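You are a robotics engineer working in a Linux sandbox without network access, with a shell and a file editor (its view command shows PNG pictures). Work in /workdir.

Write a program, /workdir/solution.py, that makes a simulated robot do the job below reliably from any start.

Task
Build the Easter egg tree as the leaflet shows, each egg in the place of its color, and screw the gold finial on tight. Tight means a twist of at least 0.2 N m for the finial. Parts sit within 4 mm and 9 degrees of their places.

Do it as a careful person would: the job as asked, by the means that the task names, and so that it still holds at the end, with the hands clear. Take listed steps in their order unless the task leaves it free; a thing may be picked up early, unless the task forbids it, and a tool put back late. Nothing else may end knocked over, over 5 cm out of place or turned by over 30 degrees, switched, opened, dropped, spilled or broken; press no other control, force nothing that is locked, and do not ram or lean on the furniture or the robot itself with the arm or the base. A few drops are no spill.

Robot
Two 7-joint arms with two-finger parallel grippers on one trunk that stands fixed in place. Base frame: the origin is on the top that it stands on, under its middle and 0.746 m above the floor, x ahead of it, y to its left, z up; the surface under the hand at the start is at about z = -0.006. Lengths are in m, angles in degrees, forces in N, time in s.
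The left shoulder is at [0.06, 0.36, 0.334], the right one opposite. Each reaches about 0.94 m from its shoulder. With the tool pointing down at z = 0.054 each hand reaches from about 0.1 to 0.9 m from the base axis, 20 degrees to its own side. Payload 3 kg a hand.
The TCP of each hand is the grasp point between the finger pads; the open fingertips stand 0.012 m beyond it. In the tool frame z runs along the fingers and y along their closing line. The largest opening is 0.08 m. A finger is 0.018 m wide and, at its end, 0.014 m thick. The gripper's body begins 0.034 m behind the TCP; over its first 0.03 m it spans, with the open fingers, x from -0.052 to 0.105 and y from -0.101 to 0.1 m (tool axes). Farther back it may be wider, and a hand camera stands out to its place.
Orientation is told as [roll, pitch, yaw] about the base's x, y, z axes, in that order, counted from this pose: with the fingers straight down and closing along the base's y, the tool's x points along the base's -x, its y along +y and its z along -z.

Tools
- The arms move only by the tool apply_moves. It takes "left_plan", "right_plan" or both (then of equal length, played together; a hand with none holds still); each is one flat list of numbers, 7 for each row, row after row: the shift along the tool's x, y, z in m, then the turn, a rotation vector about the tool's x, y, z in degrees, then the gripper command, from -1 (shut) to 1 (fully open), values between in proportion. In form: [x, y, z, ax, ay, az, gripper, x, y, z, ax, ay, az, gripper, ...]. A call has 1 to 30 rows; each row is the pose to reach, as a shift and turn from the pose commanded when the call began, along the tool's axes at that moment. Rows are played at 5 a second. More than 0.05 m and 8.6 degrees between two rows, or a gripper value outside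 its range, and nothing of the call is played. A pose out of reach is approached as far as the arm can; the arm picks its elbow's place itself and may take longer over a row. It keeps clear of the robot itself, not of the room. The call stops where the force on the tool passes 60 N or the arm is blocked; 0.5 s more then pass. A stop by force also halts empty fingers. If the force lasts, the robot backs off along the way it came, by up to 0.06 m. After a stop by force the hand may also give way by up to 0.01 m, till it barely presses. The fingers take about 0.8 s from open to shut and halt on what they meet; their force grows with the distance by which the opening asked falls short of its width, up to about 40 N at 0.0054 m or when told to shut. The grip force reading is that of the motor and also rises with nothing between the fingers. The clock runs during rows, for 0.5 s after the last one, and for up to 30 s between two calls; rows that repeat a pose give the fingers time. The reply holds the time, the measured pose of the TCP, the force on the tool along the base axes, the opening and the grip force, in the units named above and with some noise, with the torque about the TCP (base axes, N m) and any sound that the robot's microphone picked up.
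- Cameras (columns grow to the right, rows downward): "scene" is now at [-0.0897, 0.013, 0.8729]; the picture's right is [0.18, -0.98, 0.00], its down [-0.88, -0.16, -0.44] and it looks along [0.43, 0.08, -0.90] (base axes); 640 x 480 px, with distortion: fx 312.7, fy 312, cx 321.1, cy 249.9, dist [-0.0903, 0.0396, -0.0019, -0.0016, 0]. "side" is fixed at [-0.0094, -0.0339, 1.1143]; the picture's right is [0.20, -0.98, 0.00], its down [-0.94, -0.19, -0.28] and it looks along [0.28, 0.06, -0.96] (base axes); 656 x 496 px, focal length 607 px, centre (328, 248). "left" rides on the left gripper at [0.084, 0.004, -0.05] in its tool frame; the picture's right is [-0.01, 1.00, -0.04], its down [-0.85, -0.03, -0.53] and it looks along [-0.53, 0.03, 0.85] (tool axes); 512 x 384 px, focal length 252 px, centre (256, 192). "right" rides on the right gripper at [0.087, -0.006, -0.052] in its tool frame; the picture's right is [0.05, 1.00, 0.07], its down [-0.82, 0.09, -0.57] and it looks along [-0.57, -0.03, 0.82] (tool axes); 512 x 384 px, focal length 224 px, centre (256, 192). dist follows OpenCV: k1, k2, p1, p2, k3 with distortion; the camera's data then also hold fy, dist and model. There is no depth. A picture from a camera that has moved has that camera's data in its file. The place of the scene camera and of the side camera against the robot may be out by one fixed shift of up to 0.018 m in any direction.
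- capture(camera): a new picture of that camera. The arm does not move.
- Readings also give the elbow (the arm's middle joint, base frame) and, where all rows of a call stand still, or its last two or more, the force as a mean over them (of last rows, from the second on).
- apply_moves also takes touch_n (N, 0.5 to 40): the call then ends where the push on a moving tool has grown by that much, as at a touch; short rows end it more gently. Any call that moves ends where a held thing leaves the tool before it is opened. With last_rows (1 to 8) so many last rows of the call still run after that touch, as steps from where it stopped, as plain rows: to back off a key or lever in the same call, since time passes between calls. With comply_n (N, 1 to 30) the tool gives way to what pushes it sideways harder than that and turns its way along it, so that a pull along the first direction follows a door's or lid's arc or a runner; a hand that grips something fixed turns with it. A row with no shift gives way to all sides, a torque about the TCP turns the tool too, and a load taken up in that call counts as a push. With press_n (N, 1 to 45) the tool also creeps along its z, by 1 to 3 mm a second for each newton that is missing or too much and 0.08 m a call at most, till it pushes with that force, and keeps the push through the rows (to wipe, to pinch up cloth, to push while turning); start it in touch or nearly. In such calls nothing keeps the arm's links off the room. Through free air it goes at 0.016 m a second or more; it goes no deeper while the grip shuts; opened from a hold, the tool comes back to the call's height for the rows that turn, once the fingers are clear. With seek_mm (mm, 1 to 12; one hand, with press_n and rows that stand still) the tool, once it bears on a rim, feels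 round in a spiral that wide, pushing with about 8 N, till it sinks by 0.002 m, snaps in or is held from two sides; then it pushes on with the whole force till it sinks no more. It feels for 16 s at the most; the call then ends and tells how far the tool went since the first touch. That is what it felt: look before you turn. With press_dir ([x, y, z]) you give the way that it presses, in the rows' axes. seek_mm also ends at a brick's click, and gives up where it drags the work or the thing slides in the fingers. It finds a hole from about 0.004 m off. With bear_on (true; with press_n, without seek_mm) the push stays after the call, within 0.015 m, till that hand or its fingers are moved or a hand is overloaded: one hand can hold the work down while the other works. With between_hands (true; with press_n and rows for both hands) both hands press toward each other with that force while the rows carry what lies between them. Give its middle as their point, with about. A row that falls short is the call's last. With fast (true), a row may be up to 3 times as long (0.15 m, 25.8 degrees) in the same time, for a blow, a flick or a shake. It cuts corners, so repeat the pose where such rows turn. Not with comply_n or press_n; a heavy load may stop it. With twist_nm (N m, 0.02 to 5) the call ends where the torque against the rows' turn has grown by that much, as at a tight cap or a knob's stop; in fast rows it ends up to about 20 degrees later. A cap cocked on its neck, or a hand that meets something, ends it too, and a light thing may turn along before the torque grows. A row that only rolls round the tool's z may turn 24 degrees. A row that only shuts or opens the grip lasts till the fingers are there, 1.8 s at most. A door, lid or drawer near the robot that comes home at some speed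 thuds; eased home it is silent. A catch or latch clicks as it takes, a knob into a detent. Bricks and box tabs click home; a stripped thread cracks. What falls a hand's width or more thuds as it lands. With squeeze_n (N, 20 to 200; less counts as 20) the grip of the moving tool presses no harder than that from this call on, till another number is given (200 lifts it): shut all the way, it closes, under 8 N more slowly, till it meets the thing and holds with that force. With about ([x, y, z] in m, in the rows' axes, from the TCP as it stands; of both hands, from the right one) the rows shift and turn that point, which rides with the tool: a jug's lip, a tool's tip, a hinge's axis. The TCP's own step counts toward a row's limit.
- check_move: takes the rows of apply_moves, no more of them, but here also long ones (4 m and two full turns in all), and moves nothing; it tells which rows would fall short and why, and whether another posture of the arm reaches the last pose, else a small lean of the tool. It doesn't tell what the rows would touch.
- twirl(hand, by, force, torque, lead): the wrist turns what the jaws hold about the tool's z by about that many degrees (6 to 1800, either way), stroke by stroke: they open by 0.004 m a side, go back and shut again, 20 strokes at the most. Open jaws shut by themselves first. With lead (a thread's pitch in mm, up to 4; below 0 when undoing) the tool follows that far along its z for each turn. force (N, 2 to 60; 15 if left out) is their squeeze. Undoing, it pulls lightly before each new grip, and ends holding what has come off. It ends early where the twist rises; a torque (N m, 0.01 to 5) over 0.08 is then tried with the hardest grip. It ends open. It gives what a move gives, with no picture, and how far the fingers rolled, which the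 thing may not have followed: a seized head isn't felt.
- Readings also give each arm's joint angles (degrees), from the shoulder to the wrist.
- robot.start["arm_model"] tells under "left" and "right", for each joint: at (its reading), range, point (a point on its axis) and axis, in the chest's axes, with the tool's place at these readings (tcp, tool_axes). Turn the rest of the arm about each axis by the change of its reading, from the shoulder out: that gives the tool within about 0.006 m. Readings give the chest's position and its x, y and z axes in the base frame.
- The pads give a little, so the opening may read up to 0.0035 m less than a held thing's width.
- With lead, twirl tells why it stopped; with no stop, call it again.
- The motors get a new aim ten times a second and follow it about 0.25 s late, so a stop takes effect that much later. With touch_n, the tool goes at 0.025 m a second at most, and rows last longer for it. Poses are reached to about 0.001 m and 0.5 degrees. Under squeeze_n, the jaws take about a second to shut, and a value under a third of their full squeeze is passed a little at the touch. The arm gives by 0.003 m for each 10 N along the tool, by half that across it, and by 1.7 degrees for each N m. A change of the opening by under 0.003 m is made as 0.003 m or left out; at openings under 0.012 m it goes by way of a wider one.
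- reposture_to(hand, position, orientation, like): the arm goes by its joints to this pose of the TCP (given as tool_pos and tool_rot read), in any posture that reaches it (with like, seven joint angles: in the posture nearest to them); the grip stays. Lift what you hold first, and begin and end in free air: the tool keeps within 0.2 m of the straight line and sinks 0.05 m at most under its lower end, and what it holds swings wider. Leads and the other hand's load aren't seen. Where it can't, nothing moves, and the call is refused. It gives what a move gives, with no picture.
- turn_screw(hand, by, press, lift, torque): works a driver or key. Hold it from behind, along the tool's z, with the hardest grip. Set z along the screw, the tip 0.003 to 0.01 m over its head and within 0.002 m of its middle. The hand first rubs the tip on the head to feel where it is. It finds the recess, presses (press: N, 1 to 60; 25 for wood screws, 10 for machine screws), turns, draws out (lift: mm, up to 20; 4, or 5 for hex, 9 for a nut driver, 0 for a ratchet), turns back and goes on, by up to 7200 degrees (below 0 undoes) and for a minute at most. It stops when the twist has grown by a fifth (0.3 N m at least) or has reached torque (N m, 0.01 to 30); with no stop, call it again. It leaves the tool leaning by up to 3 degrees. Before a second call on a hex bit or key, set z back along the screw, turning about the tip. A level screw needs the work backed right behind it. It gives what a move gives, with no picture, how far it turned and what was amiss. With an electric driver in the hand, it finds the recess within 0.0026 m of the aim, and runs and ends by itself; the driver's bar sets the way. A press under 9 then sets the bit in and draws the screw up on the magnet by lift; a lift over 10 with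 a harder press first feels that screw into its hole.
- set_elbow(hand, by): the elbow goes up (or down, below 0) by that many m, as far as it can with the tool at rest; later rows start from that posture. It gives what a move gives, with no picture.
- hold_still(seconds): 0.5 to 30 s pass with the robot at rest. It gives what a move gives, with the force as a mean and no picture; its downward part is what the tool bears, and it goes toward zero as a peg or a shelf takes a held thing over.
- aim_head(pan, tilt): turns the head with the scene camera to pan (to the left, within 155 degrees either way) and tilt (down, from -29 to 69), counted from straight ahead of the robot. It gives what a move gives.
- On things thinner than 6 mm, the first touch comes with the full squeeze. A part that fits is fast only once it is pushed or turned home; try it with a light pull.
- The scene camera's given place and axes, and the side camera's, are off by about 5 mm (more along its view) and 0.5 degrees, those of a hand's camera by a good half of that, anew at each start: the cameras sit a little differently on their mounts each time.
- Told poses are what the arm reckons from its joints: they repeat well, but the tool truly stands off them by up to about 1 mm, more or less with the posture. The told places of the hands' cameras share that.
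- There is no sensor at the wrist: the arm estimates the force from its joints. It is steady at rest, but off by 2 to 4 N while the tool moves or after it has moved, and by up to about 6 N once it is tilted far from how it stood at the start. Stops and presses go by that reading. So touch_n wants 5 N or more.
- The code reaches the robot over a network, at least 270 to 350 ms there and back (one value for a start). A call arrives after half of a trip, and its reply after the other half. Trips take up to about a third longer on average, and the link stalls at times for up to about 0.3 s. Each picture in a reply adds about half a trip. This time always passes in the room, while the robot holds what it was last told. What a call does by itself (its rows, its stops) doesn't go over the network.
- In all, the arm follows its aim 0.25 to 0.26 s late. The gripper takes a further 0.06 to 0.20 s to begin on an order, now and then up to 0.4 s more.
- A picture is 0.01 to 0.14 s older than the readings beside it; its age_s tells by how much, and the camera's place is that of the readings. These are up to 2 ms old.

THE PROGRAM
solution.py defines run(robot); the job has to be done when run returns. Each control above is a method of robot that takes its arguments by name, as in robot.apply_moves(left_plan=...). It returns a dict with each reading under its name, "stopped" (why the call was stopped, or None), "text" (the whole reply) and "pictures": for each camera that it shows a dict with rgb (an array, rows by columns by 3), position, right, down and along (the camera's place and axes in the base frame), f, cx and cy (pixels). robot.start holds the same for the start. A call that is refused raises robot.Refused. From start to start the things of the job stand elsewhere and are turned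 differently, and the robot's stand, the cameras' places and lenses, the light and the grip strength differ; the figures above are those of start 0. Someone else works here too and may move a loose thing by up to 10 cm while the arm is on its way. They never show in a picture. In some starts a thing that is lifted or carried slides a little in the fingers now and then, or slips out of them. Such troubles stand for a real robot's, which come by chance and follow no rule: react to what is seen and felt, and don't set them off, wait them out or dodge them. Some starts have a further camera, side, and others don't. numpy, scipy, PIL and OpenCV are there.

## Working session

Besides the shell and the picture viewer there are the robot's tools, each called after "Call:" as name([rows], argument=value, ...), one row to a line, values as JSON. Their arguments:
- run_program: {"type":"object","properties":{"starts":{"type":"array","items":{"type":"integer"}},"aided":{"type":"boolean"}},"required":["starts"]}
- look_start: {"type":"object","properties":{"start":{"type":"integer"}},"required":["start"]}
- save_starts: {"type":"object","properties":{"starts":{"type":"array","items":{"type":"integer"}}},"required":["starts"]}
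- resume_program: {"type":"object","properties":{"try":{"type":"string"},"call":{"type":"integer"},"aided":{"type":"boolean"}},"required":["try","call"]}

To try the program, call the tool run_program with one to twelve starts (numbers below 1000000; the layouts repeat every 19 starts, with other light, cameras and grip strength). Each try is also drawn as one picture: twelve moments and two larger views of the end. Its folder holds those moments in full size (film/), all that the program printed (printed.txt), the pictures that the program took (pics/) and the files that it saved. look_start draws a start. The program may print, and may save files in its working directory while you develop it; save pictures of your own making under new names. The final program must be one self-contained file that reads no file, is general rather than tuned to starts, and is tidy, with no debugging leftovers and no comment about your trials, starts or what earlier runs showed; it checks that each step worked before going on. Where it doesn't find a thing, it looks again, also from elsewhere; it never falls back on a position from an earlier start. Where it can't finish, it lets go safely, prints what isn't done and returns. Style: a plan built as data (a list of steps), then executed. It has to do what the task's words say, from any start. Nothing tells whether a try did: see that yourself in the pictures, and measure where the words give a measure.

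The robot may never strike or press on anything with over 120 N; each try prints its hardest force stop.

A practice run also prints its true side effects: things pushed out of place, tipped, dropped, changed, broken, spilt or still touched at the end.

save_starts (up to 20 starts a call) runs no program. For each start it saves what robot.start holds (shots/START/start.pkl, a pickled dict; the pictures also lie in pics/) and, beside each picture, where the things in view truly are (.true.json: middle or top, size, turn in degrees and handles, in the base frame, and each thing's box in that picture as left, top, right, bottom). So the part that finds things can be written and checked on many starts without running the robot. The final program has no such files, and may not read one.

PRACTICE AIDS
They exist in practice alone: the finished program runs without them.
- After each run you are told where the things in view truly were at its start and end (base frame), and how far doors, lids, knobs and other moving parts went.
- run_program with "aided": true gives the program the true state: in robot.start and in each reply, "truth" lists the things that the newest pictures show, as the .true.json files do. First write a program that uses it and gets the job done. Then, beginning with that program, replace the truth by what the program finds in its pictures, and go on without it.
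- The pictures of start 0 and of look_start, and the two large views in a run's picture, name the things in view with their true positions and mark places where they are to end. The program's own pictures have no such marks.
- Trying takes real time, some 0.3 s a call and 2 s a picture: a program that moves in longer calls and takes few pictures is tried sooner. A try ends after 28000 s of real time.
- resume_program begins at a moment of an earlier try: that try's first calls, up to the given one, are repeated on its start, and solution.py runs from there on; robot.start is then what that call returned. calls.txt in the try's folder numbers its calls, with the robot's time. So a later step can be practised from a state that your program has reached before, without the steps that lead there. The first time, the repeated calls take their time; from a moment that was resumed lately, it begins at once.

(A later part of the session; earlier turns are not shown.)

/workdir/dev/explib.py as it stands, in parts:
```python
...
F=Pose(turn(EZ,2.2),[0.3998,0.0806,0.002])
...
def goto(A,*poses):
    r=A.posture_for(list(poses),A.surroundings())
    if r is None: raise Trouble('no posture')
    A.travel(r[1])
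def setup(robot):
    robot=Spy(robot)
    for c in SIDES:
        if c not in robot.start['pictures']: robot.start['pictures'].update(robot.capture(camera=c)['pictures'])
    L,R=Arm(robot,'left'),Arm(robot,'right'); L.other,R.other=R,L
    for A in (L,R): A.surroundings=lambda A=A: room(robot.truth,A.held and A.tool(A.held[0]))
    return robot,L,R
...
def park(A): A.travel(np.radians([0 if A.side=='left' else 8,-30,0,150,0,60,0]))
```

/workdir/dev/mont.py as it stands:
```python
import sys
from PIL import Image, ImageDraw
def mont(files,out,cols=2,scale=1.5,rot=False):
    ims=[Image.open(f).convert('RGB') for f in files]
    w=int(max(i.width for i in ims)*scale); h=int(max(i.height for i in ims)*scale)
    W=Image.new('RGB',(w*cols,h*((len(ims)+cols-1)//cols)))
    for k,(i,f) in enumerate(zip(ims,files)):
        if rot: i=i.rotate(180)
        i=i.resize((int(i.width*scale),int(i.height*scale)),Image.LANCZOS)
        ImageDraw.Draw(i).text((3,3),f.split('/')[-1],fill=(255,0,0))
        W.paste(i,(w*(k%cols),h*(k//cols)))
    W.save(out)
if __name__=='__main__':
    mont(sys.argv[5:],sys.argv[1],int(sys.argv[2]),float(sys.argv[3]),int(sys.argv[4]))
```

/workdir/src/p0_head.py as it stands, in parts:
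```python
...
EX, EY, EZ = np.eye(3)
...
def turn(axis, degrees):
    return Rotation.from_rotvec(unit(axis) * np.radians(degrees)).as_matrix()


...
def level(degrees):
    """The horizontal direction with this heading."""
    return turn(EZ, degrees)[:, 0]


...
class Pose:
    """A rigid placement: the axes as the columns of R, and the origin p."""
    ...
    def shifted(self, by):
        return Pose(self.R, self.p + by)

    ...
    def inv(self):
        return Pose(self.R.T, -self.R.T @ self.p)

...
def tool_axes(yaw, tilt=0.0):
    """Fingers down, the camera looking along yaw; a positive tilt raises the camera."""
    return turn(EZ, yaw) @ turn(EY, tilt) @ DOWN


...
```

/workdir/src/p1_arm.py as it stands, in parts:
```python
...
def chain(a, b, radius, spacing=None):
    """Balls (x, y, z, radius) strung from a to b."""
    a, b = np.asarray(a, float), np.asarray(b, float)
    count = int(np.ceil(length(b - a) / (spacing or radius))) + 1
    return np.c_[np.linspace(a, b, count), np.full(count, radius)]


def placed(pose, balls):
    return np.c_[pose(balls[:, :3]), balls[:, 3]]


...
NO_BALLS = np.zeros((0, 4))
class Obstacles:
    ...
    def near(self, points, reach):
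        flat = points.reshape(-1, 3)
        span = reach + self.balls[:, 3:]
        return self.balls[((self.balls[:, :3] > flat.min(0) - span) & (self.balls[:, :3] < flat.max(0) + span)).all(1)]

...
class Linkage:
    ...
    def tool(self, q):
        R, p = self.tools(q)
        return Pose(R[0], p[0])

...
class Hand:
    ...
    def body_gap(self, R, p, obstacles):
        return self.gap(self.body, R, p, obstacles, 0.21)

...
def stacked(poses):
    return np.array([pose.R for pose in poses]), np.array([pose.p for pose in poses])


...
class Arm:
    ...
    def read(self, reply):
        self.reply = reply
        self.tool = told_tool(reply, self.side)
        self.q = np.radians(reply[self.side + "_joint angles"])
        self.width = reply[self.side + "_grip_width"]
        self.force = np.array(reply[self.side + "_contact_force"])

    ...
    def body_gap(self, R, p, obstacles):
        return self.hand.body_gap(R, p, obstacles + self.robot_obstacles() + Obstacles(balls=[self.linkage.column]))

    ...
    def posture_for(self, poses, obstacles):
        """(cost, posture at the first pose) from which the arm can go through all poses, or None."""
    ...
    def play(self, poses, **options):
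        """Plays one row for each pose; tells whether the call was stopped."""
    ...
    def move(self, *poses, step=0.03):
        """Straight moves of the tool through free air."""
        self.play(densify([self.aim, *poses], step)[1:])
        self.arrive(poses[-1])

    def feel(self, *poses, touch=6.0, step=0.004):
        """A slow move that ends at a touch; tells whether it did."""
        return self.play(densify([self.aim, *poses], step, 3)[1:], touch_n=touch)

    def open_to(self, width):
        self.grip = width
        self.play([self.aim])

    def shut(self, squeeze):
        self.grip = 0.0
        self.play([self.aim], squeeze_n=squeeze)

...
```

Call:
resume_program(try="006_start0", call=97, aided=true)

```text
start 0: the program crashed; ended at 212 s after 35 calls; force stops 0; side effects: none; picture: runs/010_start0/film.png
truly, at the start (base frame, m): longest branch middle [0.361, 0.333, 0.024], turned 86.0 degrees; spacer bead middle [0.472, -0.049, 0.016], turned -168.0 degrees; pink peg egg middle [0.499, 0.13, 0.024], turned 79.0 degrees; blue peg egg middle [0.437, -0.224, 0.024], turned -119.0 degrees; long branch middle [0.488, 0.333, 0.024], turned 80.0 degrees; spacer bead middle [0.218, 0.259, 0.016], turned -115.0 degrees; yellow peg egg middle [0.269, 0.018, 0.024], turned 102.0 degrees; green peg egg middle [0.446, -0.298, 0.024], turned 145.0 degrees; short branch middle [0.275, 0.324, 0.024], turned 80.0 degrees; spacer bead middle [0.17, 0.17, 0.008], turned 75.0 degrees; blue peg egg middle [0.36, -0.131, 0.024], turned -44.0 degrees; pink peg egg middle [0.572, -0.314, 0.009], turned 101.0 degrees; shortest branch middle [0.421, 0.334, 0.024], turned 102.0 degrees; spacer bead middle [0.144, -0.044, 0.008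], turned 6.0 degrees; green peg egg middle [0.522, -0.203, 0.024], turned -56.0 degrees; yellow peg egg middle [0.348, -0.3, 0.024], turned -141.0 degrees
truly, at the end (base frame, m): longest branch middle [0.4, 0.081, 0.06], turned 92.0 degrees; spacer bead middle [0.4, 0.081, 0.074], turned -98.0 degrees; pink peg egg middle [0.499, 0.13, 0.024], turned 79.0 degrees; blue peg egg middle [0.437, -0.224, 0.024], turned -119.0 degrees; long branch middle [0.4, 0.08, 0.098], turned -178.0 degrees; spacer bead middle [0.218, 0.259, 0.016], turned -115.0 degrees; yellow peg egg middle [0.269, 0.018, 0.024], turned 102.0 degrees; green peg egg middle [0.446, -0.298, 0.024], turned 145.0 degrees; short branch middle [0.4, 0.08, 0.136], turned 92.0 degrees; spacer bead middle [0.4, 0.081, 0.15], turned 45.0 degrees; blue peg egg middle [0.36, -0.131, 0.024], turned -44.0 degrees; pink peg egg middle [0.572, -0.314, 0.009], turned 101.0 degrees; shortest branch middle [0.421, 0.334, 0.024], turned 102.0 degrees; spacer bead middle [0.4, 0.08, 0.112], turned -74.0 degrees; green peg egg middle [0.522, -0.203, 0.024], turned -56.0 degrees; yellow peg egg middle [0.348, -0.3, 0.024], turned -141.0 degrees
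-0.7, -0.3, -1.3] T [0.02, -0.1, 0.13] w 0.0503 [ 25  40  51 125 -52  40  13] 
18 189.1 apply_m r [0.1695, 0.1705, 0.0701] [0.0, 0.2, 99.9] F [-0.7, -0.1, -1.4] T [-0.04, -0.11, 0.13] w 0.0503  
  TRUTH spacer bead [0.17, 0.17, 0.008] 75.0 0
20 191.2 repostu r [0.1699, 0.17, 0.0703] [0.1, -0.1, 100.1] F [-0.7, -0.4, -1.4] T [0.0, -0.16, 0.06] w 0.0503 [ 40  31  35 127 -35  32   2] 
21 192.2 apply_m r [0.1697, 0.17, 0.0701] [0.1, -0.1, 100.1] F [-0.6, -0.4, -1.5] T [-0.01, -0.15, 0.06] w 0.0503  
23 194.0 apply_m r [0.1704, 0.1704, 0.0299] [0.1, -0.1, 100.1] F [-1.1, -0.1, -0.9] T [-0.13, -0.19, 0.12] w 0.0503  
24 196.1 apply_m r [0.1694, 0.1698, 0.0144] [0.0, -0.1, 100.1] F [0.0, -0.5, -0.1] T [-0.18, -0.01, 0.09] w 0.0503  ["stopped in row 5 (right hand): the force on the tool changed by as much as was asked; the commanded pose now lies on the row's line, as far along as the tool got"]
25 197.9 apply_m r [0.1694, 0.1698, 0.0144] [0.0, -0.1, 100.1] F [0.1, 0.0, -0.9] T [-0.19, 0.01, 0.12] w 0.0292  
27 199.7 apply_m r [0.1707, 0.1701, 0.0699] [0.1, -0.1, 100.1] F [1.2, 0.1, -1.5] T [-0.17, 0.09, 0.07] w 0.0292  
28 201.6 repostu r [0.362, 0.1073, 0.2572] [-3.1, 2.7, 77.0] F [0.4, -1.0, 0.5] T [0.09, 0.1, 0.09] w 0.0292 [ 41   7  18 121  -7  54 -14] 
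29 202.9 repostu r [0.3999, 0.0804, 0.2549] [0.1, 0.0, 69.9] F [-2.1, -0.2, -0.6] T [-0.09, -0.04, 0.04] w 0.0292 [ 45   6   7 122  -1  51 -17] 
30 204.4 apply_m r [0.4, 0.0805, 0.2271] [0.1, 0.1, 69.9] F [-0.6, -0.3, -0.2] T [0.06, -0.05, 0.28] w 0.0292  
32 208.1 apply_m r [0.3999, 0.0807, 0.1801] [0.1, 0.0, 69.9] F [-0.6, -1.1, -1.1] T [0.13, -0.09, 0.26] w 0.0292  
33 209.6 apply_m r [0.3999, 0.0807, 0.1802] [0.1, 0.0, 69.9] F [-0.7, -1.1, -1.1] T [0.13, -0.1, 0.26] w 0.0503  
35 211.6 apply_m r [0.3995, 0.0806, 0.2646] [0.1, 0.0, 69.9] F [-0.5, -0.9, -0.2] T [0.18, -0.16, 0.02] w 0.0503  
  TRUTH spacer bead [0.4, 0.081, 0.15] 45.0 0
Traceback (most recent call last):
  File "solution.py", line 657, in run
    g=B@G; goto(R,g.shifted(0.06*EZ),g); R.open_to(0.04); robot.capture(camera='right')
           ~~~~^^^^^^^^^^^^^^^^^^^^^^^^
  File "solution.py", line 623, in goto
    if r is None: raise Trouble('no posture')
                  ^^^^^^^^^^^^^^^^^^^^^^^^^^^
<run_path>.Trouble: no posture
```

```bash
cd /workdir && tail -3 runs/010_start0/calls.txt && cat > dev/exp2.py <<'E'
def run(robot):
    robot,L,R=setup(robot); robot.capture(camera='side')
    top=F([0,0,0.2065]); k=3
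    park(R)
    for rep in range(2):
        t=[t for t in robot.truth if t['name']=='shortest branch'][0]
        B=Pose(turn(EZ,t['yaw']),np.array(t['centre'])-0.005*EZ); G=Pose(tool_axes(180,-20),[0.026,0,0.004])
        g=B@G; goto(L,g.shifted(0.06*EZ),g); L.open_to(0.036); robot.capture(camera='left')
    L.move(g.shifted(0.02*EZ)); L.feel(g); G=B.inv@L.tool; L.shut(40); robot.capture(camera='left'); L.move(g.shifted(0.06*EZ)); L.held=(G.inv.p,)
    L.load=placed(G.inv,chain((-0.07,0,0),(0.07,0,0),0.012))
    g=Pose(turn(EZ,182.2),top+0.0052*EZ)@G; depth=0.2065-0.048-3*0.0385
    goto(L,g.shifted(0.03*EZ),g); L.move(g.shifted(0.003*EZ),step=0.01); robot.capture(camera='left'); L.feel(g.shifted(-(depth+0.003)*EZ),touch=8); L.open_to(0.04); L.held=None; L.load=NO_BALLS; L.move(L.aim.shifted(-0.06*L.aim.z))
    park(L)
    p=[0.218,0.259,0.016]
    for rep in range(2):
        p=np.array(near(robot,p)['centre']); g=Pose(tool_axes(120),p+0.002*EZ)
        goto(R,g.shifted(0.06*EZ),g); R.open_to(0.05); robot.capture(camera='right')
    R.move(g.shifted(0.02*EZ)); R.feel(g); R.shut(30); robot.capture(camera='right'); R.move(g.shifted(0.06*EZ)); R.held=([0,0,0],)
    g=Pose(tool_axes(2),top+0.016*EZ); goto(R,g.shifted(0.03*EZ),g); R.move(g.shifted(0.003*EZ),step=0.01); robot.capture(camera='right')
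    R.feel(g.shifted(-0.044*EZ)); R.open_to(0.05); R.held=None; robot.capture(camera='right'); R.move(g.shifted(0.04*EZ)); near(robot,F([0,0,0.07+k*0.0385])); robot.capture(camera='right')
    park(R); robot.capture(camera='side')
    c=np.array([0.228,-0.053,0.017]); ax=level(53)
    g=Pose(tool_axes(53+180,-28),c+0.002*ax+0.0015*EZ); goto(R,g.shifted(0.06*EZ),g); R.open_to(0.045); robot.capture(camera='right'); near(robot,c)
    R.move(g.shifted(0.02*EZ)); R.feel(g); R.shut(30); robot.capture(camera='right'); R.move(g.shifted(0.06*EZ)); R.held=([0,0,0],); robot.capture(camera='right'); near(robot,R.tool.p)
    spot=np.array([0.29,-0.16,0.002+0.026]); best=[]
    for yaw in range(0,360,15):
        g=Pose(tool_axes(yaw,60),spot); ob=R.surroundings(); Rr,pp=stacked([g]); r=R.posture_for([g.shifted(0.06*EZ),g],ob)
        if r and R.body_gap(Rr,pp,ob)[0]>0: best.append((r[0],yaw))
    print(best); g=Pose(tool_axes(min(best)[1],60),spot); goto(R,g.shifted(0.06*EZ),g); R.move(g.shifted(0.01*EZ)); robot.capture(camera='right'); R.feel(g.shifted(-0.005*EZ),step=0.002); robot.capture(camera='right'); near(robot,spot)
    R.open_to(0.05); robot.capture(camera='right'); R.held=None; R.move(R.aim.shifted(0.06*EZ)); robot.capture(camera='side'); t=near(robot,spot)
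    c=np.array(t['centre']) if t['name']=='finial' else spot
    g=Pose(tool_axes(40),[c[0],c[1],0.002+0.02]); goto(R,g.shifted(0.06*EZ),g); robot.capture(camera='right'); R.move(g.shifted(0.03*EZ)); R.feel(g); robot.capture(camera='right'); R.shut(30); R.move(g.shifted(0.06*EZ)); R.held=([0,0,0],)
    g=Pose(tool_axes(90),top+0.02*EZ); goto(R,g.shifted(0.03*EZ),g); R.move(g.shifted(0.003*EZ),step=0.01); robot.capture(camera='right'); R.feel(g.shifted(-0.012*EZ),step=0.001); robot.capture(camera='right')
    for i in range(4):
        R.read(robot.twirl(hand='right',by=720,force=20,torque=0.3,lead=1.25)); robot.capture(camera='right'); near(robot,top+0.02*EZ); robot.capture(camera='side');near(robot,F([0,0,0.05]))
        print({k:v for k,v in R.reply.items() if not k.startswith(('left','right_','chest','head','t'))})
E
cat src/p0_head.py src/p1_arm.py dev/explib.py dev/exp2.py > solution.py
```

```text
128 209.6 s apply_moves
129 209.9 s capture
130 211.6 s apply_moves
```

Call:
resume_program(try="010_start0", call=132, aided=true)

```text
refused: call: 1 to 130 in that try
```

Call:
resume_program(try="010_start0", call=130, aided=true)

```text
start 0: the program ran to its end; ended at 558 s after 91 calls; force stops 0; side effects: the hand isn't clear of et finial; picture: runs/011_start0/film.png
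truly, at the start (base frame, m): longest branch middle [0.361, 0.333, 0.024], turned 86.0 degrees; spacer bead middle [0.472, -0.049, 0.016], turned -168.0 degrees; pink peg egg middle [0.499, 0.13, 0.024], turned 79.0 degrees; blue peg egg middle [0.437, -0.224, 0.024], turned -119.0 degrees; long branch middle [0.488, 0.333, 0.024], turned 80.0 degrees; spacer bead middle [0.218, 0.259, 0.016], turned -115.0 degrees; yellow peg egg middle [0.269, 0.018, 0.024], turned 102.0 degrees; green peg egg middle [0.446, -0.298, 0.024], turned 145.0 degrees; short branch middle [0.275, 0.324, 0.024], turned 80.0 degrees; spacer bead middle [0.17, 0.17, 0.008], turned 75.0 degrees; blue peg egg middle [0.36, -0.131, 0.024], turned -44.0 degrees; pink peg egg middle [0.572, -0.314, 0.009], turned 101.0 degrees; shortest branch middle [0.421, 0.334, 0.024], turned 102.0 degrees; spacer bead middle [0.144, -0.044, 0.008], turned 6.0 degrees; green peg egg middle [0.522, -0.203, 0.024], turned -56.0 degrees; yellow peg egg middle [0.348, -0.3, 0.024], turned -141.0 degrees
truly, at the end (base frame, m): longest branch middle [0.402, 0.085, 0.06], turned 159.0 degrees; spacer bead middle [0.402, 0.085, 0.074], turned -31.0 degrees; pink peg egg middle [0.499, 0.13, 0.024], turned 79.0 degrees; blue peg egg middle [0.437, -0.224, 0.024], turned -119.0 degrees; long branch middle [0.402, 0.085, 0.098], turned -111.0 degrees; spacer bead middle [0.402, 0.085, 0.188], turned -166.0 degrees; yellow peg egg middle [0.269, 0.018, 0.024], turned 102.0 degrees; green peg egg middle [0.446, -0.298, 0.024], turned 145.0 degrees; short branch middle [0.402, 0.085, 0.136], turned 159.0 degrees; spacer bead middle [0.402, 0.085, 0.15], turned 111.0 degrees; blue peg egg middle [0.36, -0.131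, 0.024], turned -44.0 degrees; pink peg egg middle [0.572, -0.314, 0.009], turned 101.0 degrees; shortest branch middle [0.402, 0.085, 0.174], turned -111.0 degrees; spacer bead middle [0.402, 0.085, 0.112], turned -7.0 degrees; green peg egg middle [0.522, -0.203, 0.024], turned -56.0 degrees; yellow peg egg middle [0.348, -0.3, 0.024], turned -141.0 degrees
1] F [-1.9, -1.2, 0.8] T [-0.01, -0.14, 0.11] w 0.05 [ 41  -2   0 172   1  10   0] 
69 314.0 apply_m r [0.2896, -0.1599, 0.0518] [0.1, 0.1, 40.1] F [-1.8, -1.0, 1.7] T [0.16, -0.21, 0.14] w 0.05  
70 316.4 apply_m r [0.2904, -0.16, 0.0223] [0.2, 0.1, 40.1] F [-0.5, -0.8, 1.9] T [0.09, -0.07, 0.26] w 0.05  
72 318.8 apply_m r [0.2903, -0.16, 0.0224] [0.1, 0.1, 40.1] F [-0.7, -1.0, 2.0] T [0.1, -0.08, 0.26] w 0.03  
73 320.1 apply_m r [0.2902, -0.1599, 0.0826] [0.1, 0.1, 40.0] F [0.0, -1.0, -1.3] T [-0.03, 0.05, 0.04] w 0.03  
74 322.3 repostu r [0.3871, 0.0286, 0.2624] [0.6, -0.4, 77.7] F [-1.3, -1.0, -1.3] T [0.11, -0.12, 0.13] w 0.03 [ 38  -2  12 132   1  50 -29] 
75 323.7 repostu r [0.3999, 0.0803, 0.2578] [0.1, 0.2, 89.9] F [-0.1, -0.4, -0.4] T [-0.06, -0.05, 0.15] w 0.03 [ 50   6   3 122   0  52 -37] 
76 325.1 apply_m r [0.3998, 0.0806, 0.2307] [0.1, 0.2, 89.8] F [-0.6, -0.2, 0.0] T [-0.06, -0.05, 0.21] w 0.03  
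78 328.0 apply_m r [0.3993, 0.0804, 0.2283] [0.1, 0.2, 89.8] F [-0.6, -1.4, 0.3] T [-0.08, 0.01, 0.19] w 0.03  ["stopped in row 7 (right hand): the force on the tool changed by as much as was asked; the commanded pose now lies on the row's line, as far along as the tool got"]
80 380.8 twirl r [0.3993, 0.0799, 0.2246] [0.0, 0.5, 89.6] F [0.3, 0.3, -1.3] T [-0.12, 0.03, 0.23] w 0.0466  ['fingers rolled: 720.0', 'strokes: 6']
  TRUTH spacer bead [0.399, 0.08, 0.188] 126.0 0
  TRUTH longest branch [0.4, 0.081, 0.06] 91.0 0
{'stopped': None, 'fingers rolled': 720.0, 'strokes': 6, 'pictures': {}}
83 434.4 twirl r [0.3994, 0.0804, 0.2224] [0.5, 0.8, 89.7] F [0.6, -1.3, -0.4] T [0.07, 0.13, 0.15] w 0.0459  ['fingers rolled: 720.0', 'strokes: 6']
  TRUTH spacer bead [0.399, 0.08, 0.188] 126.0 0
  TRUTH longest branch [0.4, 0.081, 0.06] 91.0 0
{'stopped': None, 'fingers rolled': 720.0, 'strokes': 6, 'pictures': {}}
86 500.9 twirl r [0.4005, 0.0807, 0.2215] [0.5, 0.8, 89.8] F [0.3, 0.0, -1.6] T [-0.16, 0.05, 0.23] w 0.0459  ['fingers rolled: 720.0', 'strokes: 8']
  TRUTH spacer bead [0.401, 0.083, 0.188] 124.0 0
  TRUTH longest branch [0.401, 0.083, 0.06] 89.0 0
{'stopped': None, 'fingers rolled': 720.0, 'strokes': 8, 'pictures': {}}
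89 556.4 twirl r [0.4022, 0.0801, 0.22] [1.3, 1.0, 89.8] F [-1.0, -0.7, -0.5] T [-0.04, -0.04, 0.13] w 0.0466  ['fingers rolled: 720.0', 'strokes: 6']
  TRUTH spacer bead [0.402, 0.085, 0.188] -166.0 0
  TRUTH longest branch [0.402, 0.085, 0.06] 159.0 0
{'stopped': None, 'fingers rolled': 720.0, 'strokes': 6, 'pictures': {}}
```

```bash
cd /workdir && cut -c1-230 runs/011_start0/printed.txt | sed -n 8,75p; ls runs/011_start0/pics | grep png | tr '\n' ' '
```

```text
13 225.7 apply_m l [0.4154, 0.3597, 0.0287] [0.0, -20.1, -78.2] F [-1.9, 0.4, 0.6] T [-0.12, -0.19, 0.09] w 0.017  
15 227.5 apply_m l [0.4155, 0.3593, 0.0835] [0.0, -20.0, -77.8] F [-1.0, -0.4, 0.2] T [0.02, -0.1, -0.06] w 0.017  
16 232.1 repostu l [0.4052, 0.1376, 0.2679] [0.2, -8.4, -20.3] F [-2.9, -0.4, 0.0] T [0.1, -0.36, -0.15] w 0.017 [ 25 -23   8 155   2  40  12] 
17 234.3 repostu l [0.3735, 0.0793, 0.2536] [0.1, -20.0, 1.9] F [-3.3, -0.2, 0.3] T [0.03, -0.33, 0.06] w 0.017 [ 32 -21  13 158 -20  31  62] 
18 235.8 apply_m l [0.3735, 0.0795, 0.2265] [0.1, -20.0, 1.9] F [-3.7, -1.2, 2.1] T [0.13, -0.17, -0.02] w 0.017  
20 239.8 apply_m l [0.3737, 0.0795, 0.1785] [0.1, -20.1, 1.9] F [-2.9, 1.4, 6.4] T [-0.05, -0.05, -0.02] w 0.017  
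21 241.2 apply_m l [0.3738, 0.0794, 0.1774] [0.1, -20.1, 1.9] F [-3.4, -0.6, 1.7] T [0.03, -0.11, 0.07] w 0.04  
22 242.5 apply_m l [0.3517, 0.0786, 0.2334] [0.0, -20.1, 1.9] F [-3.2, 1.1, 1.4] T [0.07, -0.15, -0.22] w 0.04  
23 245.1 repostu l [0.4356, 0.3602, 0.3216] [-0.1, -0.1, 0.0] F [-2.6, -1.8, 0.3] T [0.19, -0.3, -0.15] w 0.04 [  0 -30   0 150   0  60   0] 
  TRUTH spacer bead [0.218, 0.259, 0.016] -115.0 0
24 248.0 repostu r [0.2668, -0.0817, 0.3312] [-5.0, 12.2, 97.6] F [0.2, -0.8, -1.1] T [0.04, 0.1, 0.16] w 0.0503 [ 43 -33  15 150  -4  69 -42] 
25 251.4 repostu r [0.2178, 0.2587, 0.0778] [-0.1, 0.1, 120.0] F [0.6, -2.3, -0.9] T [0.28, 0.08, 0.1] w 0.0503 [ 30  52  51 103 -52  51 -14] 
26 252.5 apply_m r [0.2178, 0.2586, 0.078] [-0.1, 0.1, 120.1] F [0.8, -2.2, -0.9] T [0.28, 0.09, 0.1] w 0.0503  
  TRUTH spacer bead [0.218, 0.259, 0.016] -115.0 0
28 254.6 repostu r [0.218, 0.2591, 0.0781] [0.1, 0.0, 120.1] F [1.0, -1.7, -0.3] T [0.01, 0.14, 0.1] w 0.0503 [ 44  43  34 105 -34  43 -24] 
29 255.6 apply_m r [0.2181, 0.259, 0.0778] [0.1, 0.1, 120.1] F [0.8, -1.6, -0.2] T [0.01, 0.11, 0.1] w 0.0503  
31 257.4 apply_m r [0.2181, 0.2584, 0.0382] [0.1, 0.1, 120.1] F [-1.5, -0.2, -0.7] T [-0.01, -0.2, 0.02] w 0.0503  
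32 259.4 apply_m r [0.2179, 0.2589, 0.0182] [0.1, 0.1, 120.1] F [-0.8, -2.6, -0.2] T [0.17, 0.04, 0.05] w 0.0503  
33 261.3 apply_m r [0.218, 0.2589, 0.0184] [0.1, 0.1, 120.1] F [-0.7, -2.6, -0.1] T [0.16, 0.04, 0.05] w 0.0296  
35 263.1 apply_m r [0.2183, 0.2589, 0.0775] [0.1, 0.1, 120.1] F [-0.4, -1.4, -1.1] T [0.14, -0.02, 0.23] w 0.0296  
36 266.2 repostu r [0.2986, 0.0181, 0.3338] [-0.1, -0.2, 2.2] F [1.0, -0.5, -2.8] T [0.04, 0.08, 0.21] w 0.0296 [ 43 -18  14 137   5  60  52] 
37 268.0 repostu r [0.4001, 0.0806, 0.2545] [-0.1, -0.2, 2.2] F [0.7, -1.5, 1.4] T [-0.06, 0.12, 0.2] w 0.0296 [ 40   7  13 122  -2  51  52] 
38 269.4 apply_m r [0.3996, 0.0806, 0.2273] [-0.1, -0.2, 2.2] F [0.2, -0.7, 1.7] T [-0.02, 0.13, 0.31] w 0.0296  
40 273.1 apply_m r [0.3996, 0.081, 0.1897] [-0.1, -0.2, 2.2] F [-0.5, -2.1, 2.3] T [0.19, -0.02, 0.16] w 0.0296  ["stopped in row 12 (right hand): the force on the tool changed by as much as was asked; the commanded pose now lies 
41 274.3 apply_m r [0.3996, 0.081, 0.1896] [-0.1, -0.2, 2.2] F [-0.3, -1.9, 1.4] T [0.19, -0.04, 0.16] w 0.0496  
43 276.3 apply_m r [0.4002, 0.0798, 0.2645] [0.0, 0.2, 1.7] F [0.1, -1.0, -0.3] T [0.04, 0.03, 0.12] w 0.0496  
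  TRUTH spacer bead [0.4, 0.081, 0.188] 127.0 0
45 279.1 repostu r [0.4318, -0.3083, 0.3208] [0.1, -0.3, 8.1] F [0.7, -1.2, 1.1] T [0.1, 0.13, 0.13] w 0.0496 [  8 -30   0 150   0  60   0] 
47 284.9 repostu r [0.1693, -0.0513, 0.1383] [0.0, -27.7, -126.8] F [1.0, -0.8, -0.9] T [0.01, 0.14, -0.02] w 0.0496 [  56   -1   12  151    8   58 -172] 
48 286.3 repostu r [0.229, -0.0514, 0.0785] [-0.1, -28.1, -126.9] F [-0.5, 0.0, -0.1] T [-0.15, -0.15, 0.07] w 0.0496 [  48   12   11  145    1   50 -174] 
49 287.6 apply_m r [0.2291, -0.0514, 0.0784] [0.0, -28.0, -126.9] F [-0.6, -0.1, -0.1] T [-0.13, -0.17, 0.08] w 0.0448  
  TRUTH yellow peg egg [0.269, 0.018, 0.024] 102.0 0
51 289.4 apply_m r [0.2296, -0.0516, 0.0383] [0.0, -28.0, -126.9] F [1.8, 0.4, 0.4] T [-0.08, 0.1, 0.11] w 0.0448  
52 291.4 apply_m r [0.2289, -0.0519, 0.0182] [0.0, -28.0, -126.9] F [0.9, -0.1, 0.2] T [-0.04, 0.15, 0.38] w 0.0448  
53 293.1 apply_m r [0.2289, -0.0519, 0.0183] [0.0, -28.0, -126.9] F [1.0, 0.0, 0.3] T [-0.04, 0.16, 0.38] w 0.0292  
55 294.8 apply_m r [0.2285, -0.052, 0.0788] [0.0, -28.0, -126.9] F [0.2, 0.6, -0.3] T [-0.18, 0.01, 0.02] w 0.0292  
  TRUTH yellow peg egg [0.269, 0.018, 0.024] 102.0 0
[(np.float64(1.4384748924207713), 105), (np.float64(0.7621603675591807), 120), (np.float64(0.7363911013920208), 135), (np.float64(1.5176420816510365), 150), (np.float64(1.9935847371508468), 165), (np.float64(2.8692476093987023), 1
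57 298.3 repostu r [0.2439, -0.1299, 0.1316] [42.6, 5.1, -175.2] F [-0.1, 1.4, -2.5] T [-0.22, 0.01, 0.0] w 0.0292 [ 52   2  12 152 -26  66 -99] 
58 301.4 repostu r [0.2898, -0.16, 0.0882] [0.4, 59.9, 135.3] F [-0.1, 1.3, -1.9] T [-0.12, 0.03, 0.06] w 0.0292 [ 60  12   6 156 -63  66 -12] 
59 302.7 apply_m r [0.2902, -0.1598, 0.038] [0.4, 59.9, 135.3] F [0.0, 2.8, -2.0] T [-0.24, -0.12, 0.04] w 0.0292  
61 305.5 apply_m r [0.2901, -0.16, 0.028] [0.5, 59.9, 135.3] F [-0.6, 2.5, -1.5] T [-0.25, -0.11, 0.12] w 0.0289  ["stopped in row 7 (right hand): the force on the tool changed by as much as was asked; the commanded pose now lies 
  TRUTH blue peg egg [0.36, -0.131, 0.024] -44.0 0
63 307.3 apply_m r [0.2901, -0.1601, 0.0279] [0.5, 59.9, 135.3] F [-0.4, 2.3, -2.0] T [-0.25, -0.11, 0.12] w 0.05  
65 309.1 apply_m r [0.2896, -0.1603, 0.0879] [0.5, 59.7, 135.5] F [-0.8, 0.9, -3.2] T [-0.2, -0.17, 0.09] w 0.05  
  TRUTH blue peg egg [0.36, -0.131, 0.024] -44.0 0
67 312.2 repostu r [0.2904, -0.1605, 0.0821] [0.2, 0.1, 40.1] F [-1.9, -1.2, 0.8] T [-0.01, -0.14, 0.11] w 0.05 [ 41  -2   0 172   1  10   0] 
69 314.0 apply_m r [0.2896, -0.1599, 0.0518] [0.1, 0.1, 40.1] F [-1.8, -1.0, 1.7] T [0.16, -0.21, 0.14] w 0.05  
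70 316.4 apply_m r [0.2904, -0.16, 0.0223] [0.2, 0.1, 40.1] F [-0.5, -0.8, 1.9] T [0.09, -0.07, 0.26] w 0.05  
72 318.8 apply_m r [0.2903, -0.16, 0.0224] [0.1, 0.1, 40.1] F [-0.7, -1.0, 2.0] T [0.1, -0.08, 0.26] w 0.03  
73 320.1 apply_m r [0.2902, -0.1599, 0.0826] [0.1, 0.1, 40.0] F [0.0, -1.0, -1.3] T [-0.03, 0.05, 0.04] w 0.03  
74 322.3 repostu r [0.3871, 0.0286, 0.2624] [0.6, -0.4, 77.7] F [-1.3, -1.0, -1.3] T [0.11, -0.12, 0.13] w 0.03 [ 38  -2  12 132   1  50 -29] 
75 323.7 repostu r [0.3999, 0.0803, 0.2578] [0.1, 0.2, 89.9] F [-0.1, -0.4, -0.4] T [-0.06, -0.05, 0.15] w 0.03 [ 50   6   3 122   0  52 -37] 
76 325.1 apply_m r [0.3998, 0.0806, 0.2307] [0.1, 0.2, 89.8] F [-0.6, -0.2, 0.0] T [-0.06, -0.05, 0.21] w 0.03  
78 328.0 apply_m r [0.3993, 0.0804, 0.2283] [0.1, 0.2, 89.8] F [-0.6, -1.4, 0.3] T [-0.08, 0.01, 0.19] w 0.03  ["stopped in row 7 (right hand): the force on the tool changed by as much as was asked; the commanded pose now lies on 
80 380.8 twirl r [0.3993, 0.0799, 0.2246] [0.0, 0.5, 89.6] F [0.3, 0.3, -1.3] T [-0.12, 0.03, 0.23] w 0.0466  ['fingers rolled: 720.0', 'strokes: 6']
  TRUTH spacer bead [0.399, 0.08, 0.188] 126.0 0
  TRUTH longest branch [0.4, 0.081, 0.06] 91.0 0
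{'stopped': None, 'fingers rolled': 720.0, 'strokes': 6, 'pictures': {}}
83 434.4 twirl r [0.3994, 0.0804, 0.2224] [0.5, 0.8, 89.7] F [0.6, -1.3, -0.4] T [0.07, 0.13, 0.15] w 0.0459  ['fingers rolled: 720.0', 'strokes: 6']
  TRUTH spacer bead [0.399, 0.08, 0.188] 126.0 0
  TRUTH longest branch [0.4, 0.081, 0.06] 91.0 0
{'stopped': None, 'fingers rolled': 720.0, 'strokes': 6, 'pictures': {}}
86 500.9 twirl r [0.4005, 0.0807, 0.2215] [0.5, 0.8, 89.8] F [0.3, 0.0, -1.6] T [-0.16, 0.05, 0.23] w 0.0459  ['fingers rolled: 720.0', 'strokes: 8']
  TRUTH spacer bead [0.401, 0.083, 0.188] 124.0 0
  TRUTH longest branch [0.401, 0.083, 0.06] 89.0 0
{'stopped': None, 'fingers rolled': 720.0, 'strokes': 8, 'pictures': {}}
89 556.4 twirl r [0.4022, 0.0801, 0.22] [1.3, 1.0, 89.8] F [-1.0, -0.7, -0.5] T [-0.04, -0.04, 0.13] w 0.0466  ['fingers rolled: 720.0', 'strokes: 6']
162_left.png 163_right.png 164_side.png 169_left.png 172_left.png 176_left.png 182_left.png 191_right.png 194_right.png 199_right.png 204_right.png 208_right.png 210_right.png 212_side.png 217_right.png 221_right.png 223_right.png 227_right.png 230_right.png 232_right.png 234_side.png 236_right.png 239_right.png 246_right.png 248_right.png 251_right.png 252_side.png 255_right.png 256_side.png 259_right.png 260_side.png 263_right.png 264_side.png 
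```

View /workdir/runs/011_start0/film.png

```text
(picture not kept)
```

```bash
cd /workdir && P=runs/011_start0/pics; python dev/mont.py view/a.png 3 1.1 1 $P/210_right.png $P/217_right.png $P/227_right.png $P/232_right.png $P/236_right.png $P/246_right.png $P/251_right.png $P/255_right.png $P/259_right.png
```

```text
(no output)
```

View /workdir/view/a.png

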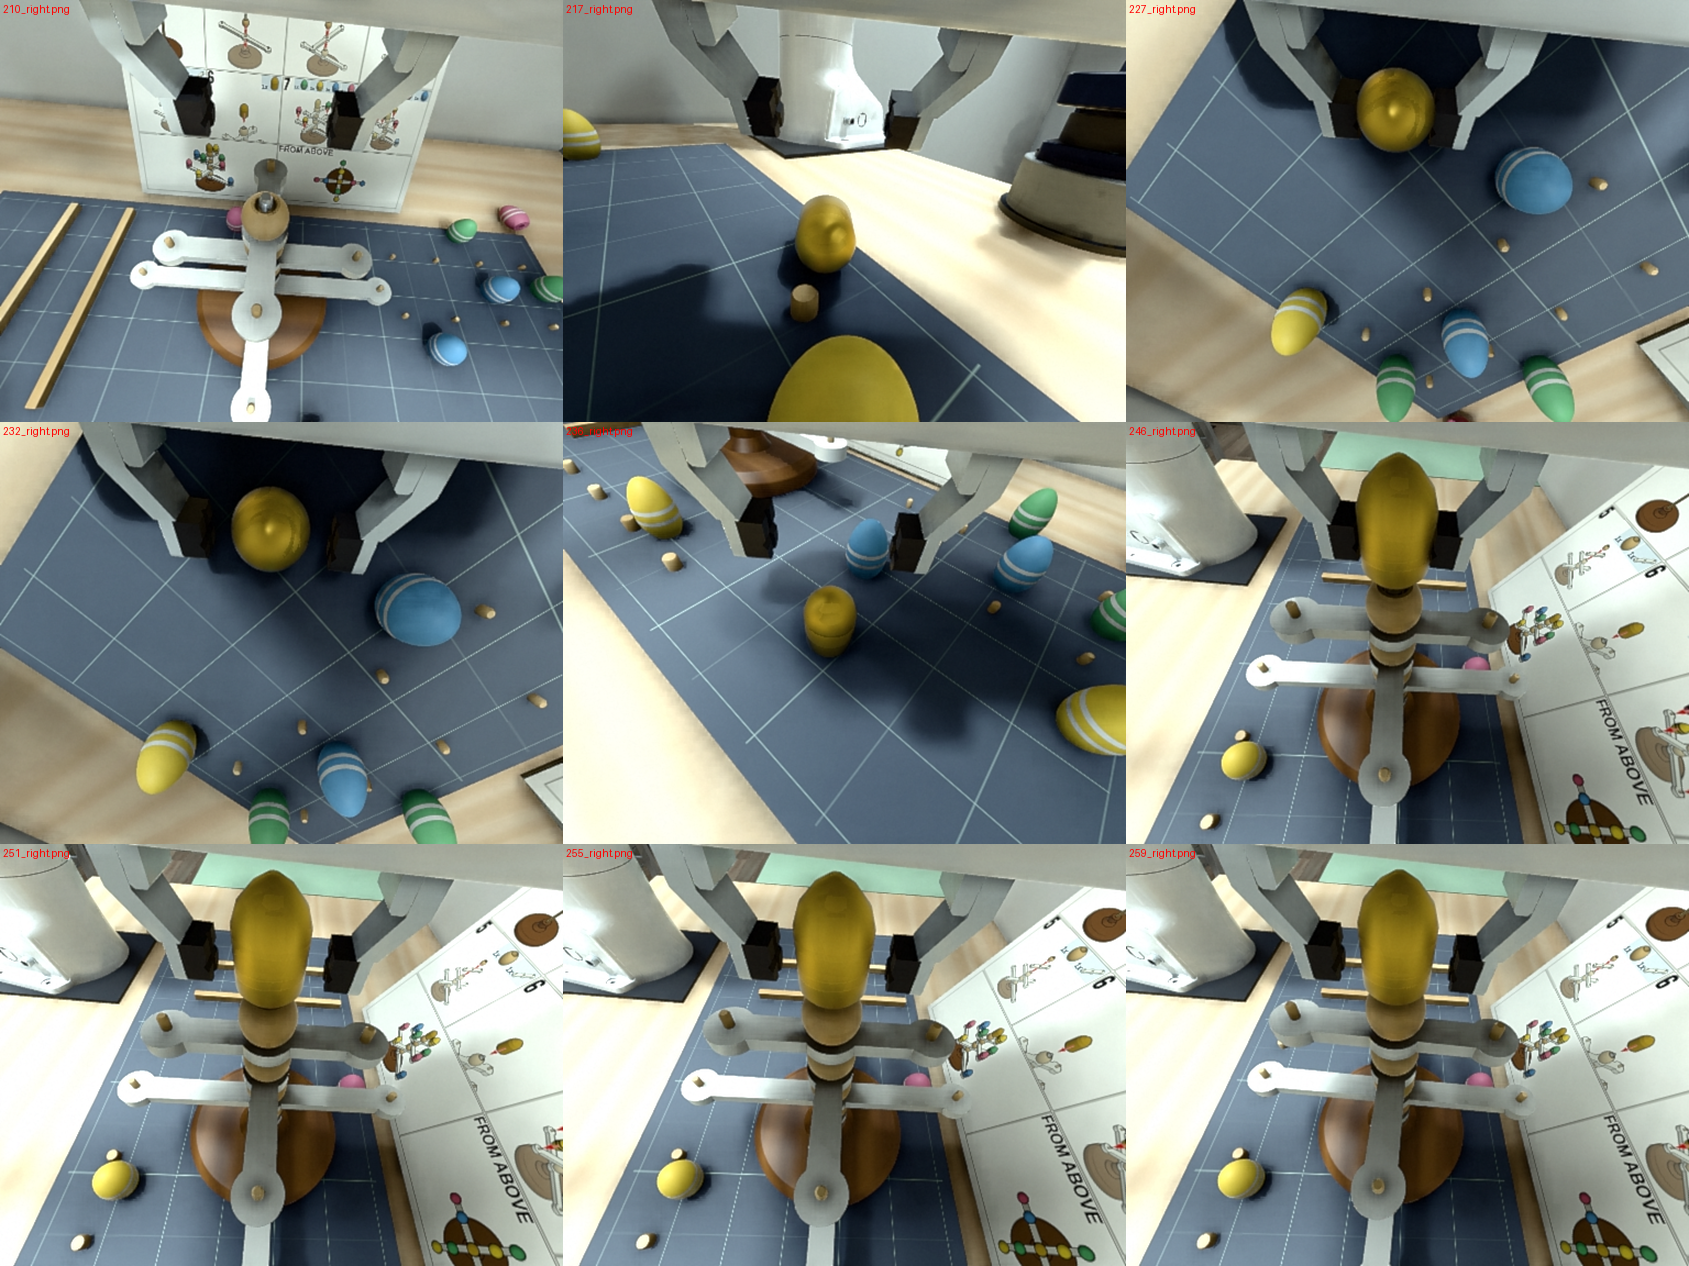

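```bash
cd /workdir && grep -n twirl runs/011_start0/calls.txt; cat > dev/exp4.py <<'E'
def run(robot):
    robot,L,R=setup(robot); robot.capture(camera='side')
    B=Pose(turn(EZ,91.2),[0.3998,0.0806,0.055]); G=Pose(tool_axes(180,-40),[0.1255,0,0.002])
    g=B@G; pre=g.shifted(-0.05*g.z); goto(L,pre,g); L.open_to(0.05); robot.capture(camera='left')
    L.feel(g); L.shut(30); robot.capture(camera='left'); near(robot,F([0,0,0.05]))
    for i in range(4):
        R.read(robot.twirl(hand='right',by=1080,force=20,torque=0.3,lead=1.25)); robot.capture(camera='right'); robot.capture(camera='side');near(robot,F([0,0,0.05]))
        print(R.reply['text'])
        if R.reply['stopped'] or R.reply['fingers rolled']<1000: break
    R.aim=R.tool; R.shut(200); robot.hold_still(seconds=1)
    for k in range(8):
        R.play([R.aim@Pose(turn(EZ,1.0))]*3)
    R.open_to(0.05); robot.capture(camera='side');near(robot,F([0,0,0.05]))
    L.open_to(0.05); robot.capture(camera='side');near(robot,F([0,0,0.05]))
E
cat src/p0_head.py src/p1_arm.py dev/explib.py dev/exp4.py > solution.py
```

```text
210:210 380.8 s twirl
213:213 434.4 s twirl
216:216 500.9 s twirl
219:219 556.4 s twirl
```

Call:
resume_program(try="011_start0", call=213, aided=true)

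```text
start 0: the program ran to its end; ended at 604 s after 29 calls; force stops 0; side effects: the hand isn't clear of et finial; picture: runs/012_start0/film.png
truly, at the start (base frame, m): longest branch middle [0.361, 0.333, 0.024], turned 86.0 degrees; spacer bead middle [0.472, -0.049, 0.016], turned -168.0 degrees; pink peg egg middle [0.499, 0.13, 0.024], turned 79.0 degrees; blue peg egg middle [0.437, -0.224, 0.024], turned -119.0 degrees; long branch middle [0.488, 0.333, 0.024], turned 80.0 degrees; spacer bead middle [0.218, 0.259, 0.016], turned -115.0 degrees; yellow peg egg middle [0.269, 0.018, 0.024], turned 102.0 degrees; green peg egg middle [0.446, -0.298, 0.024], turned 145.0 degrees; short branch middle [0.275, 0.324, 0.024], turned 80.0 degrees; spacer bead middle [0.17, 0.17, 0.008], turned 75.0 degrees; blue peg egg middle [0.36, -0.131, 0.024], turned -44.0 degrees; pink peg egg middle [0.572, -0.314, 0.009], turned 101.0 degrees; shortest branch middle [0.421, 0.334, 0.024], turned 102.0 degrees; spacer bead middle [0.144, -0.044, 0.008], turned 6.0 degrees; green peg egg middle [0.522, -0.203, 0.024], turned -56.0 degrees; yellow peg egg middle [0.348, -0.3, 0.024], turned -141.0 degrees
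truly, at the end (base frame, m): longest branch middle [0.393, 0.079, 0.06], turned 109.0 degrees; spacer bead middle [0.393, 0.079, 0.074], turned -81.0 degrees; pink peg egg middle [0.499, 0.13, 0.024], turned 79.0 degrees; blue peg egg middle [0.437, -0.224, 0.024], turned -119.0 degrees; long branch middle [0.393, 0.078, 0.098], turned -161.0 degrees; spacer bead middle [0.393, 0.078, 0.188], turned 143.0 degrees; yellow peg egg middle [0.269, 0.018, 0.024], turned 102.0 degrees; green peg egg middle [0.446, -0.298, 0.024], turned 145.0 degrees; short branch middle [0.393, 0.078, 0.136], turned 108.0 degrees; spacer bead middle [0.393, 0.079, 0.15], turned 60.0 degrees; blue peg egg middle [0.36, -0.131, 0.024], turned -44.0 degrees; pink peg egg middle [0.572, -0.314, 0.009], turned 101.0 degrees; shortest branch middle [0.393, 0.078, 0.174], turned -162.0 degrees; spacer bead middle [0.394, 0.079, 0.112], turned -58.0 degrees; green peg egg middle [0.522, -0.203, 0.024], turned -56.0 degrees; yellow peg egg middle [0.348, -0.3, 0.024], turned -141.0 degrees
29, 0.2198] [-0.6, 0.3, -40.8] F [0.4, -1.1, 0.5] T [0.06, 0.05, 0.24] w 0.0462  ['fingers rolled: 900.0', 'strokes: 6']
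  TRUTH longest branch [0.393, 0.078, 0.06] 116.0 0
t: 583.4
left_tool_pos: [0.3964, 0.2352, 0.0922]
left_tool_rot: [0.2, -39.8, -88.7]
left_contact_force: [-1.2, -2.3, -0.2]
left_mean force: [-1.21, -2.31, -0.19]
left_wrist_torque: [0.15, -0.2, 0.05]
left_grip_width: 0.0
left_grasp_force: 26.5
left_joint angles: [5.4, 4.2, 4.8, 158.5, 80.5, 39.1, -152.9]
left_elbow: [0.1639, 0.3432, 0.6431]
right_tool_pos: [0.398, 0.0729, 0.2198]
right_tool_rot: [-0.6, 0.3, -40.8]
right_contact_force: [0.4, -1.1, 0.5]
right_mean force: [0.03, -0.77, -0.15]
right_wrist_torque: [0.06, 0.05, 0.24]
right_grip_width: 0.0462
right_grasp_force: 0.1
right_joint angles: [34.8, 9.1, 17.4, 125.2, -3.2, 46.8, 95.0]
right_elbow: [0.151, -0.267, 0.634]
chest position: [0.0002, 0.0002, 0.3338]
chest axes: [[1.0, 0.0, 0.0], [0.0, 1.0, 0.0], [0.0, 0.0, 1.0]]
head pan, tilt: [10.4, 63.9]
fingers rolled: 900.0
strokes: 6
16 585.9 apply_m r [0.3979, 0.0728, 0.2198] [-0.5, 0.3, -40.8] F [0.3, -1.3, 0.5] T [0.1, 0.04, 0.22] w 0.0289  
17 587.8 hold_st r [0.3979, 0.0729, 0.2198] [-0.5, 0.4, -40.7] F [-0.3, -1.7, 0.7] T [0.11, 0.04, 0.25] w 0.0289  
18 589.2 apply_m r [0.3979, 0.0728, 0.2198] [-0.4, 0.4, -40.9] F [0.4, -1.4, 0.5] T [0.07, 0.05, 0.42] w 0.0289  
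19 590.7 apply_m r [0.3977, 0.0733, 0.2198] [-0.4, 0.2, -42.5] F [-0.7, 0.2, 0.2] T [0.24, 0.11, 0.31] w 0.0289  
20 592.1 apply_m r [0.3977, 0.0735, 0.2199] [-0.5, 0.5, -43.4] F [-0.4, 0.6, 0.5] T [0.02, -0.14, 0.19] w 0.0289  
21 593.6 apply_m r [0.3979, 0.073, 0.22] [-0.4, 0.5, -44.3] F [-1.1, 1.4, 1.5] T [-0.07, 0.06, 0.17] w 0.0289  
22 595.1 apply_m r [0.3985, 0.0728, 0.2198] [-0.5, 0.2, -45.5] F [1.6, 0.1, 0.2] T [0.08, 0.02, 0.14] w 0.0289  
23 596.6 apply_m r [0.3985, 0.0727, 0.2197] [-0.7, 0.4, -46.4] F [-0.5, -2.1, -0.3] T [0.21, -0.13, 0.23] w 0.0289  
24 598.1 apply_m r [0.3982, 0.0729, 0.2197] [-0.6, 0.5, -47.2] F [-1.1, -1.7, 0.0] T [0.15, -0.03, 0.25] w 0.0289  
25 599.5 apply_m r [0.398, 0.0732, 0.2197] [-0.5, 0.4, -48.5] F [-0.8, -2.0, -0.1] T [0.22, -0.08, 0.25] w 0.0289  
26 601.0 apply_m r [0.398, 0.0732, 0.2196] [-0.5, 0.4, -48.5] F [-0.9, -1.9, -0.1] T [0.17, -0.02, 0.15] w 0.05  
  TRUTH longest branch [0.393, 0.079, 0.06] 109.0 0
28 603.1 apply_m l [0.3964, 0.2352, 0.0922] [0.2, -39.8, -88.7] F [-1.3, -2.2, -0.3] T [0.14, -0.19, 0.06] w 0.05  
  TRUTH longest branch [0.393, 0.079, 0.06] 109.0 0
```

```bash
cd /workdir && grep -v -E '^(left_|right_|chest|head)' runs/012_start0/printed.txt | cut -c1-330 | head -30
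```

```text
4 440.6 repostu l [0.3969, 0.2388, 0.0954] [-0.4, -39.9, -88.4] F [-1.0, -0.9, 2.6] T [0.12, -0.33, -0.03] w 0.04 [   5    4    4  159   79   40 -152] 
5 441.9 apply_m l [0.3969, 0.2387, 0.0956] [0.2, -39.8, -88.8] F [-3.2, -1.7, 4.5] T [0.36, -0.52, 0.07] w 0.05  
7 443.8 apply_m l [0.3964, 0.2352, 0.0924] [0.2, -39.8, -88.7] F [-1.0, -2.6, -0.1] T [0.18, -0.19, 0.01] w 0.05  ["stopped in row 3 (left hand): the force on the tool changed by as much as was asked; the commanded pose now lies on the row's line, as far along as the tool got"]
8 446.1 apply_m l [0.3964, 0.2352, 0.0922] [0.2, -39.8, -88.7] F [-1.1, -2.6, -0.1] T [0.19, -0.19, 0.02] w 0.0  
  TRUTH longest branch [0.4, 0.081, 0.06] 91.0 0
10 514.5 twirl r [0.3988, 0.0789, 0.2204] [-0.5, 0.3, -40.4] F [-0.2, -1.7, 0.3] T [0.05, -0.05, 0.11] w 0.0459  ['fingers rolled: 1030.0', 'strokes: 7']
  TRUTH longest branch [0.4, 0.077, 0.06] -141.0 0
t: 514.5
fingers rolled: 1030.0
strokes: 7
13 583.4 twirl r [0.398, 0.0729, 0.2198] [-0.6, 0.3, -40.8] F [0.4, -1.1, 0.5] T [0.06, 0.05, 0.24] w 0.0462  ['fingers rolled: 900.0', 'strokes: 6']
  TRUTH longest branch [0.393, 0.078, 0.06] 116.0 0
t: 583.4
fingers rolled: 900.0
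strokes: 6
16 585.9 apply_m r [0.3979, 0.0728, 0.2198] [-0.5, 0.3, -40.8] F [0.3, -1.3, 0.5] T [0.1, 0.04, 0.22] w 0.0289  
17 587.8 hold_st r [0.3979, 0.0729, 0.2198] [-0.5, 0.4, -40.7] F [-0.3, -1.7, 0.7] T [0.11, 0.04, 0.25] w 0.0289  
18 589.2 apply_m r [0.3979, 0.0728, 0.2198] [-0.4, 0.4, -40.9] F [0.4, -1.4, 0.5] T [0.07, 0.05, 0.42] w 0.0289  
19 590.7 apply_m r [0.3977, 0.0733, 0.2198] [-0.4, 0.2, -42.5] F [-0.7, 0.2, 0.2] T [0.24, 0.11, 0.31] w 0.0289  
20 592.1 apply_m r [0.3977, 0.0735, 0.2199] [-0.5, 0.5, -43.4] F [-0.4, 0.6, 0.5] T [0.02, -0.14, 0.19] w 0.0289  
21 593.6 apply_m r [0.3979, 0.073, 0.22] [-0.4, 0.5, -44.3] F [-1.1, 1.4, 1.5] T [-0.07, 0.06, 0.17] w 0.0289  
22 595.1 apply_m r [0.3985, 0.0728, 0.2198] [-0.5, 0.2, -45.5] F [1.6, 0.1, 0.2] T [0.08, 0.02, 0.14] w 0.0289  
23 596.6 apply_m r [0.3985, 0.0727, 0.2197] [-0.7, 0.4, -46.4] F [-0.5, -2.1, -0.3] T [0.21, -0.13, 0.23] w 0.0289  
24 598.1 apply_m r [0.3982, 0.0729, 0.2197] [-0.6, 0.5, -47.2] F [-1.1, -1.7, 0.0] T [0.15, -0.03, 0.25] w 0.0289  
25 599.5 apply_m r [0.398, 0.0732, 0.2197] [-0.5, 0.4, -48.5] F [-0.8, -2.0, -0.1] T [0.22, -0.08, 0.25] w 0.0289  
26 601.0 apply_m r [0.398, 0.0732, 0.2196] [-0.5, 0.4, -48.5] F [-0.9, -1.9, -0.1] T [0.17, -0.02, 0.15] w 0.05  
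  TRUTH longest branch [0.393, 0.079, 0.06] 109.0 0
28 603.1 apply_m l [0.3964, 0.2352, 0.0922] [0.2, -39.8, -88.7] F [-1.3, -2.2, -0.3] T [0.14, -0.19, 0.06] w 0.05  
  TRUTH longest branch [0.393, 0.079, 0.06] 109.0 0
```

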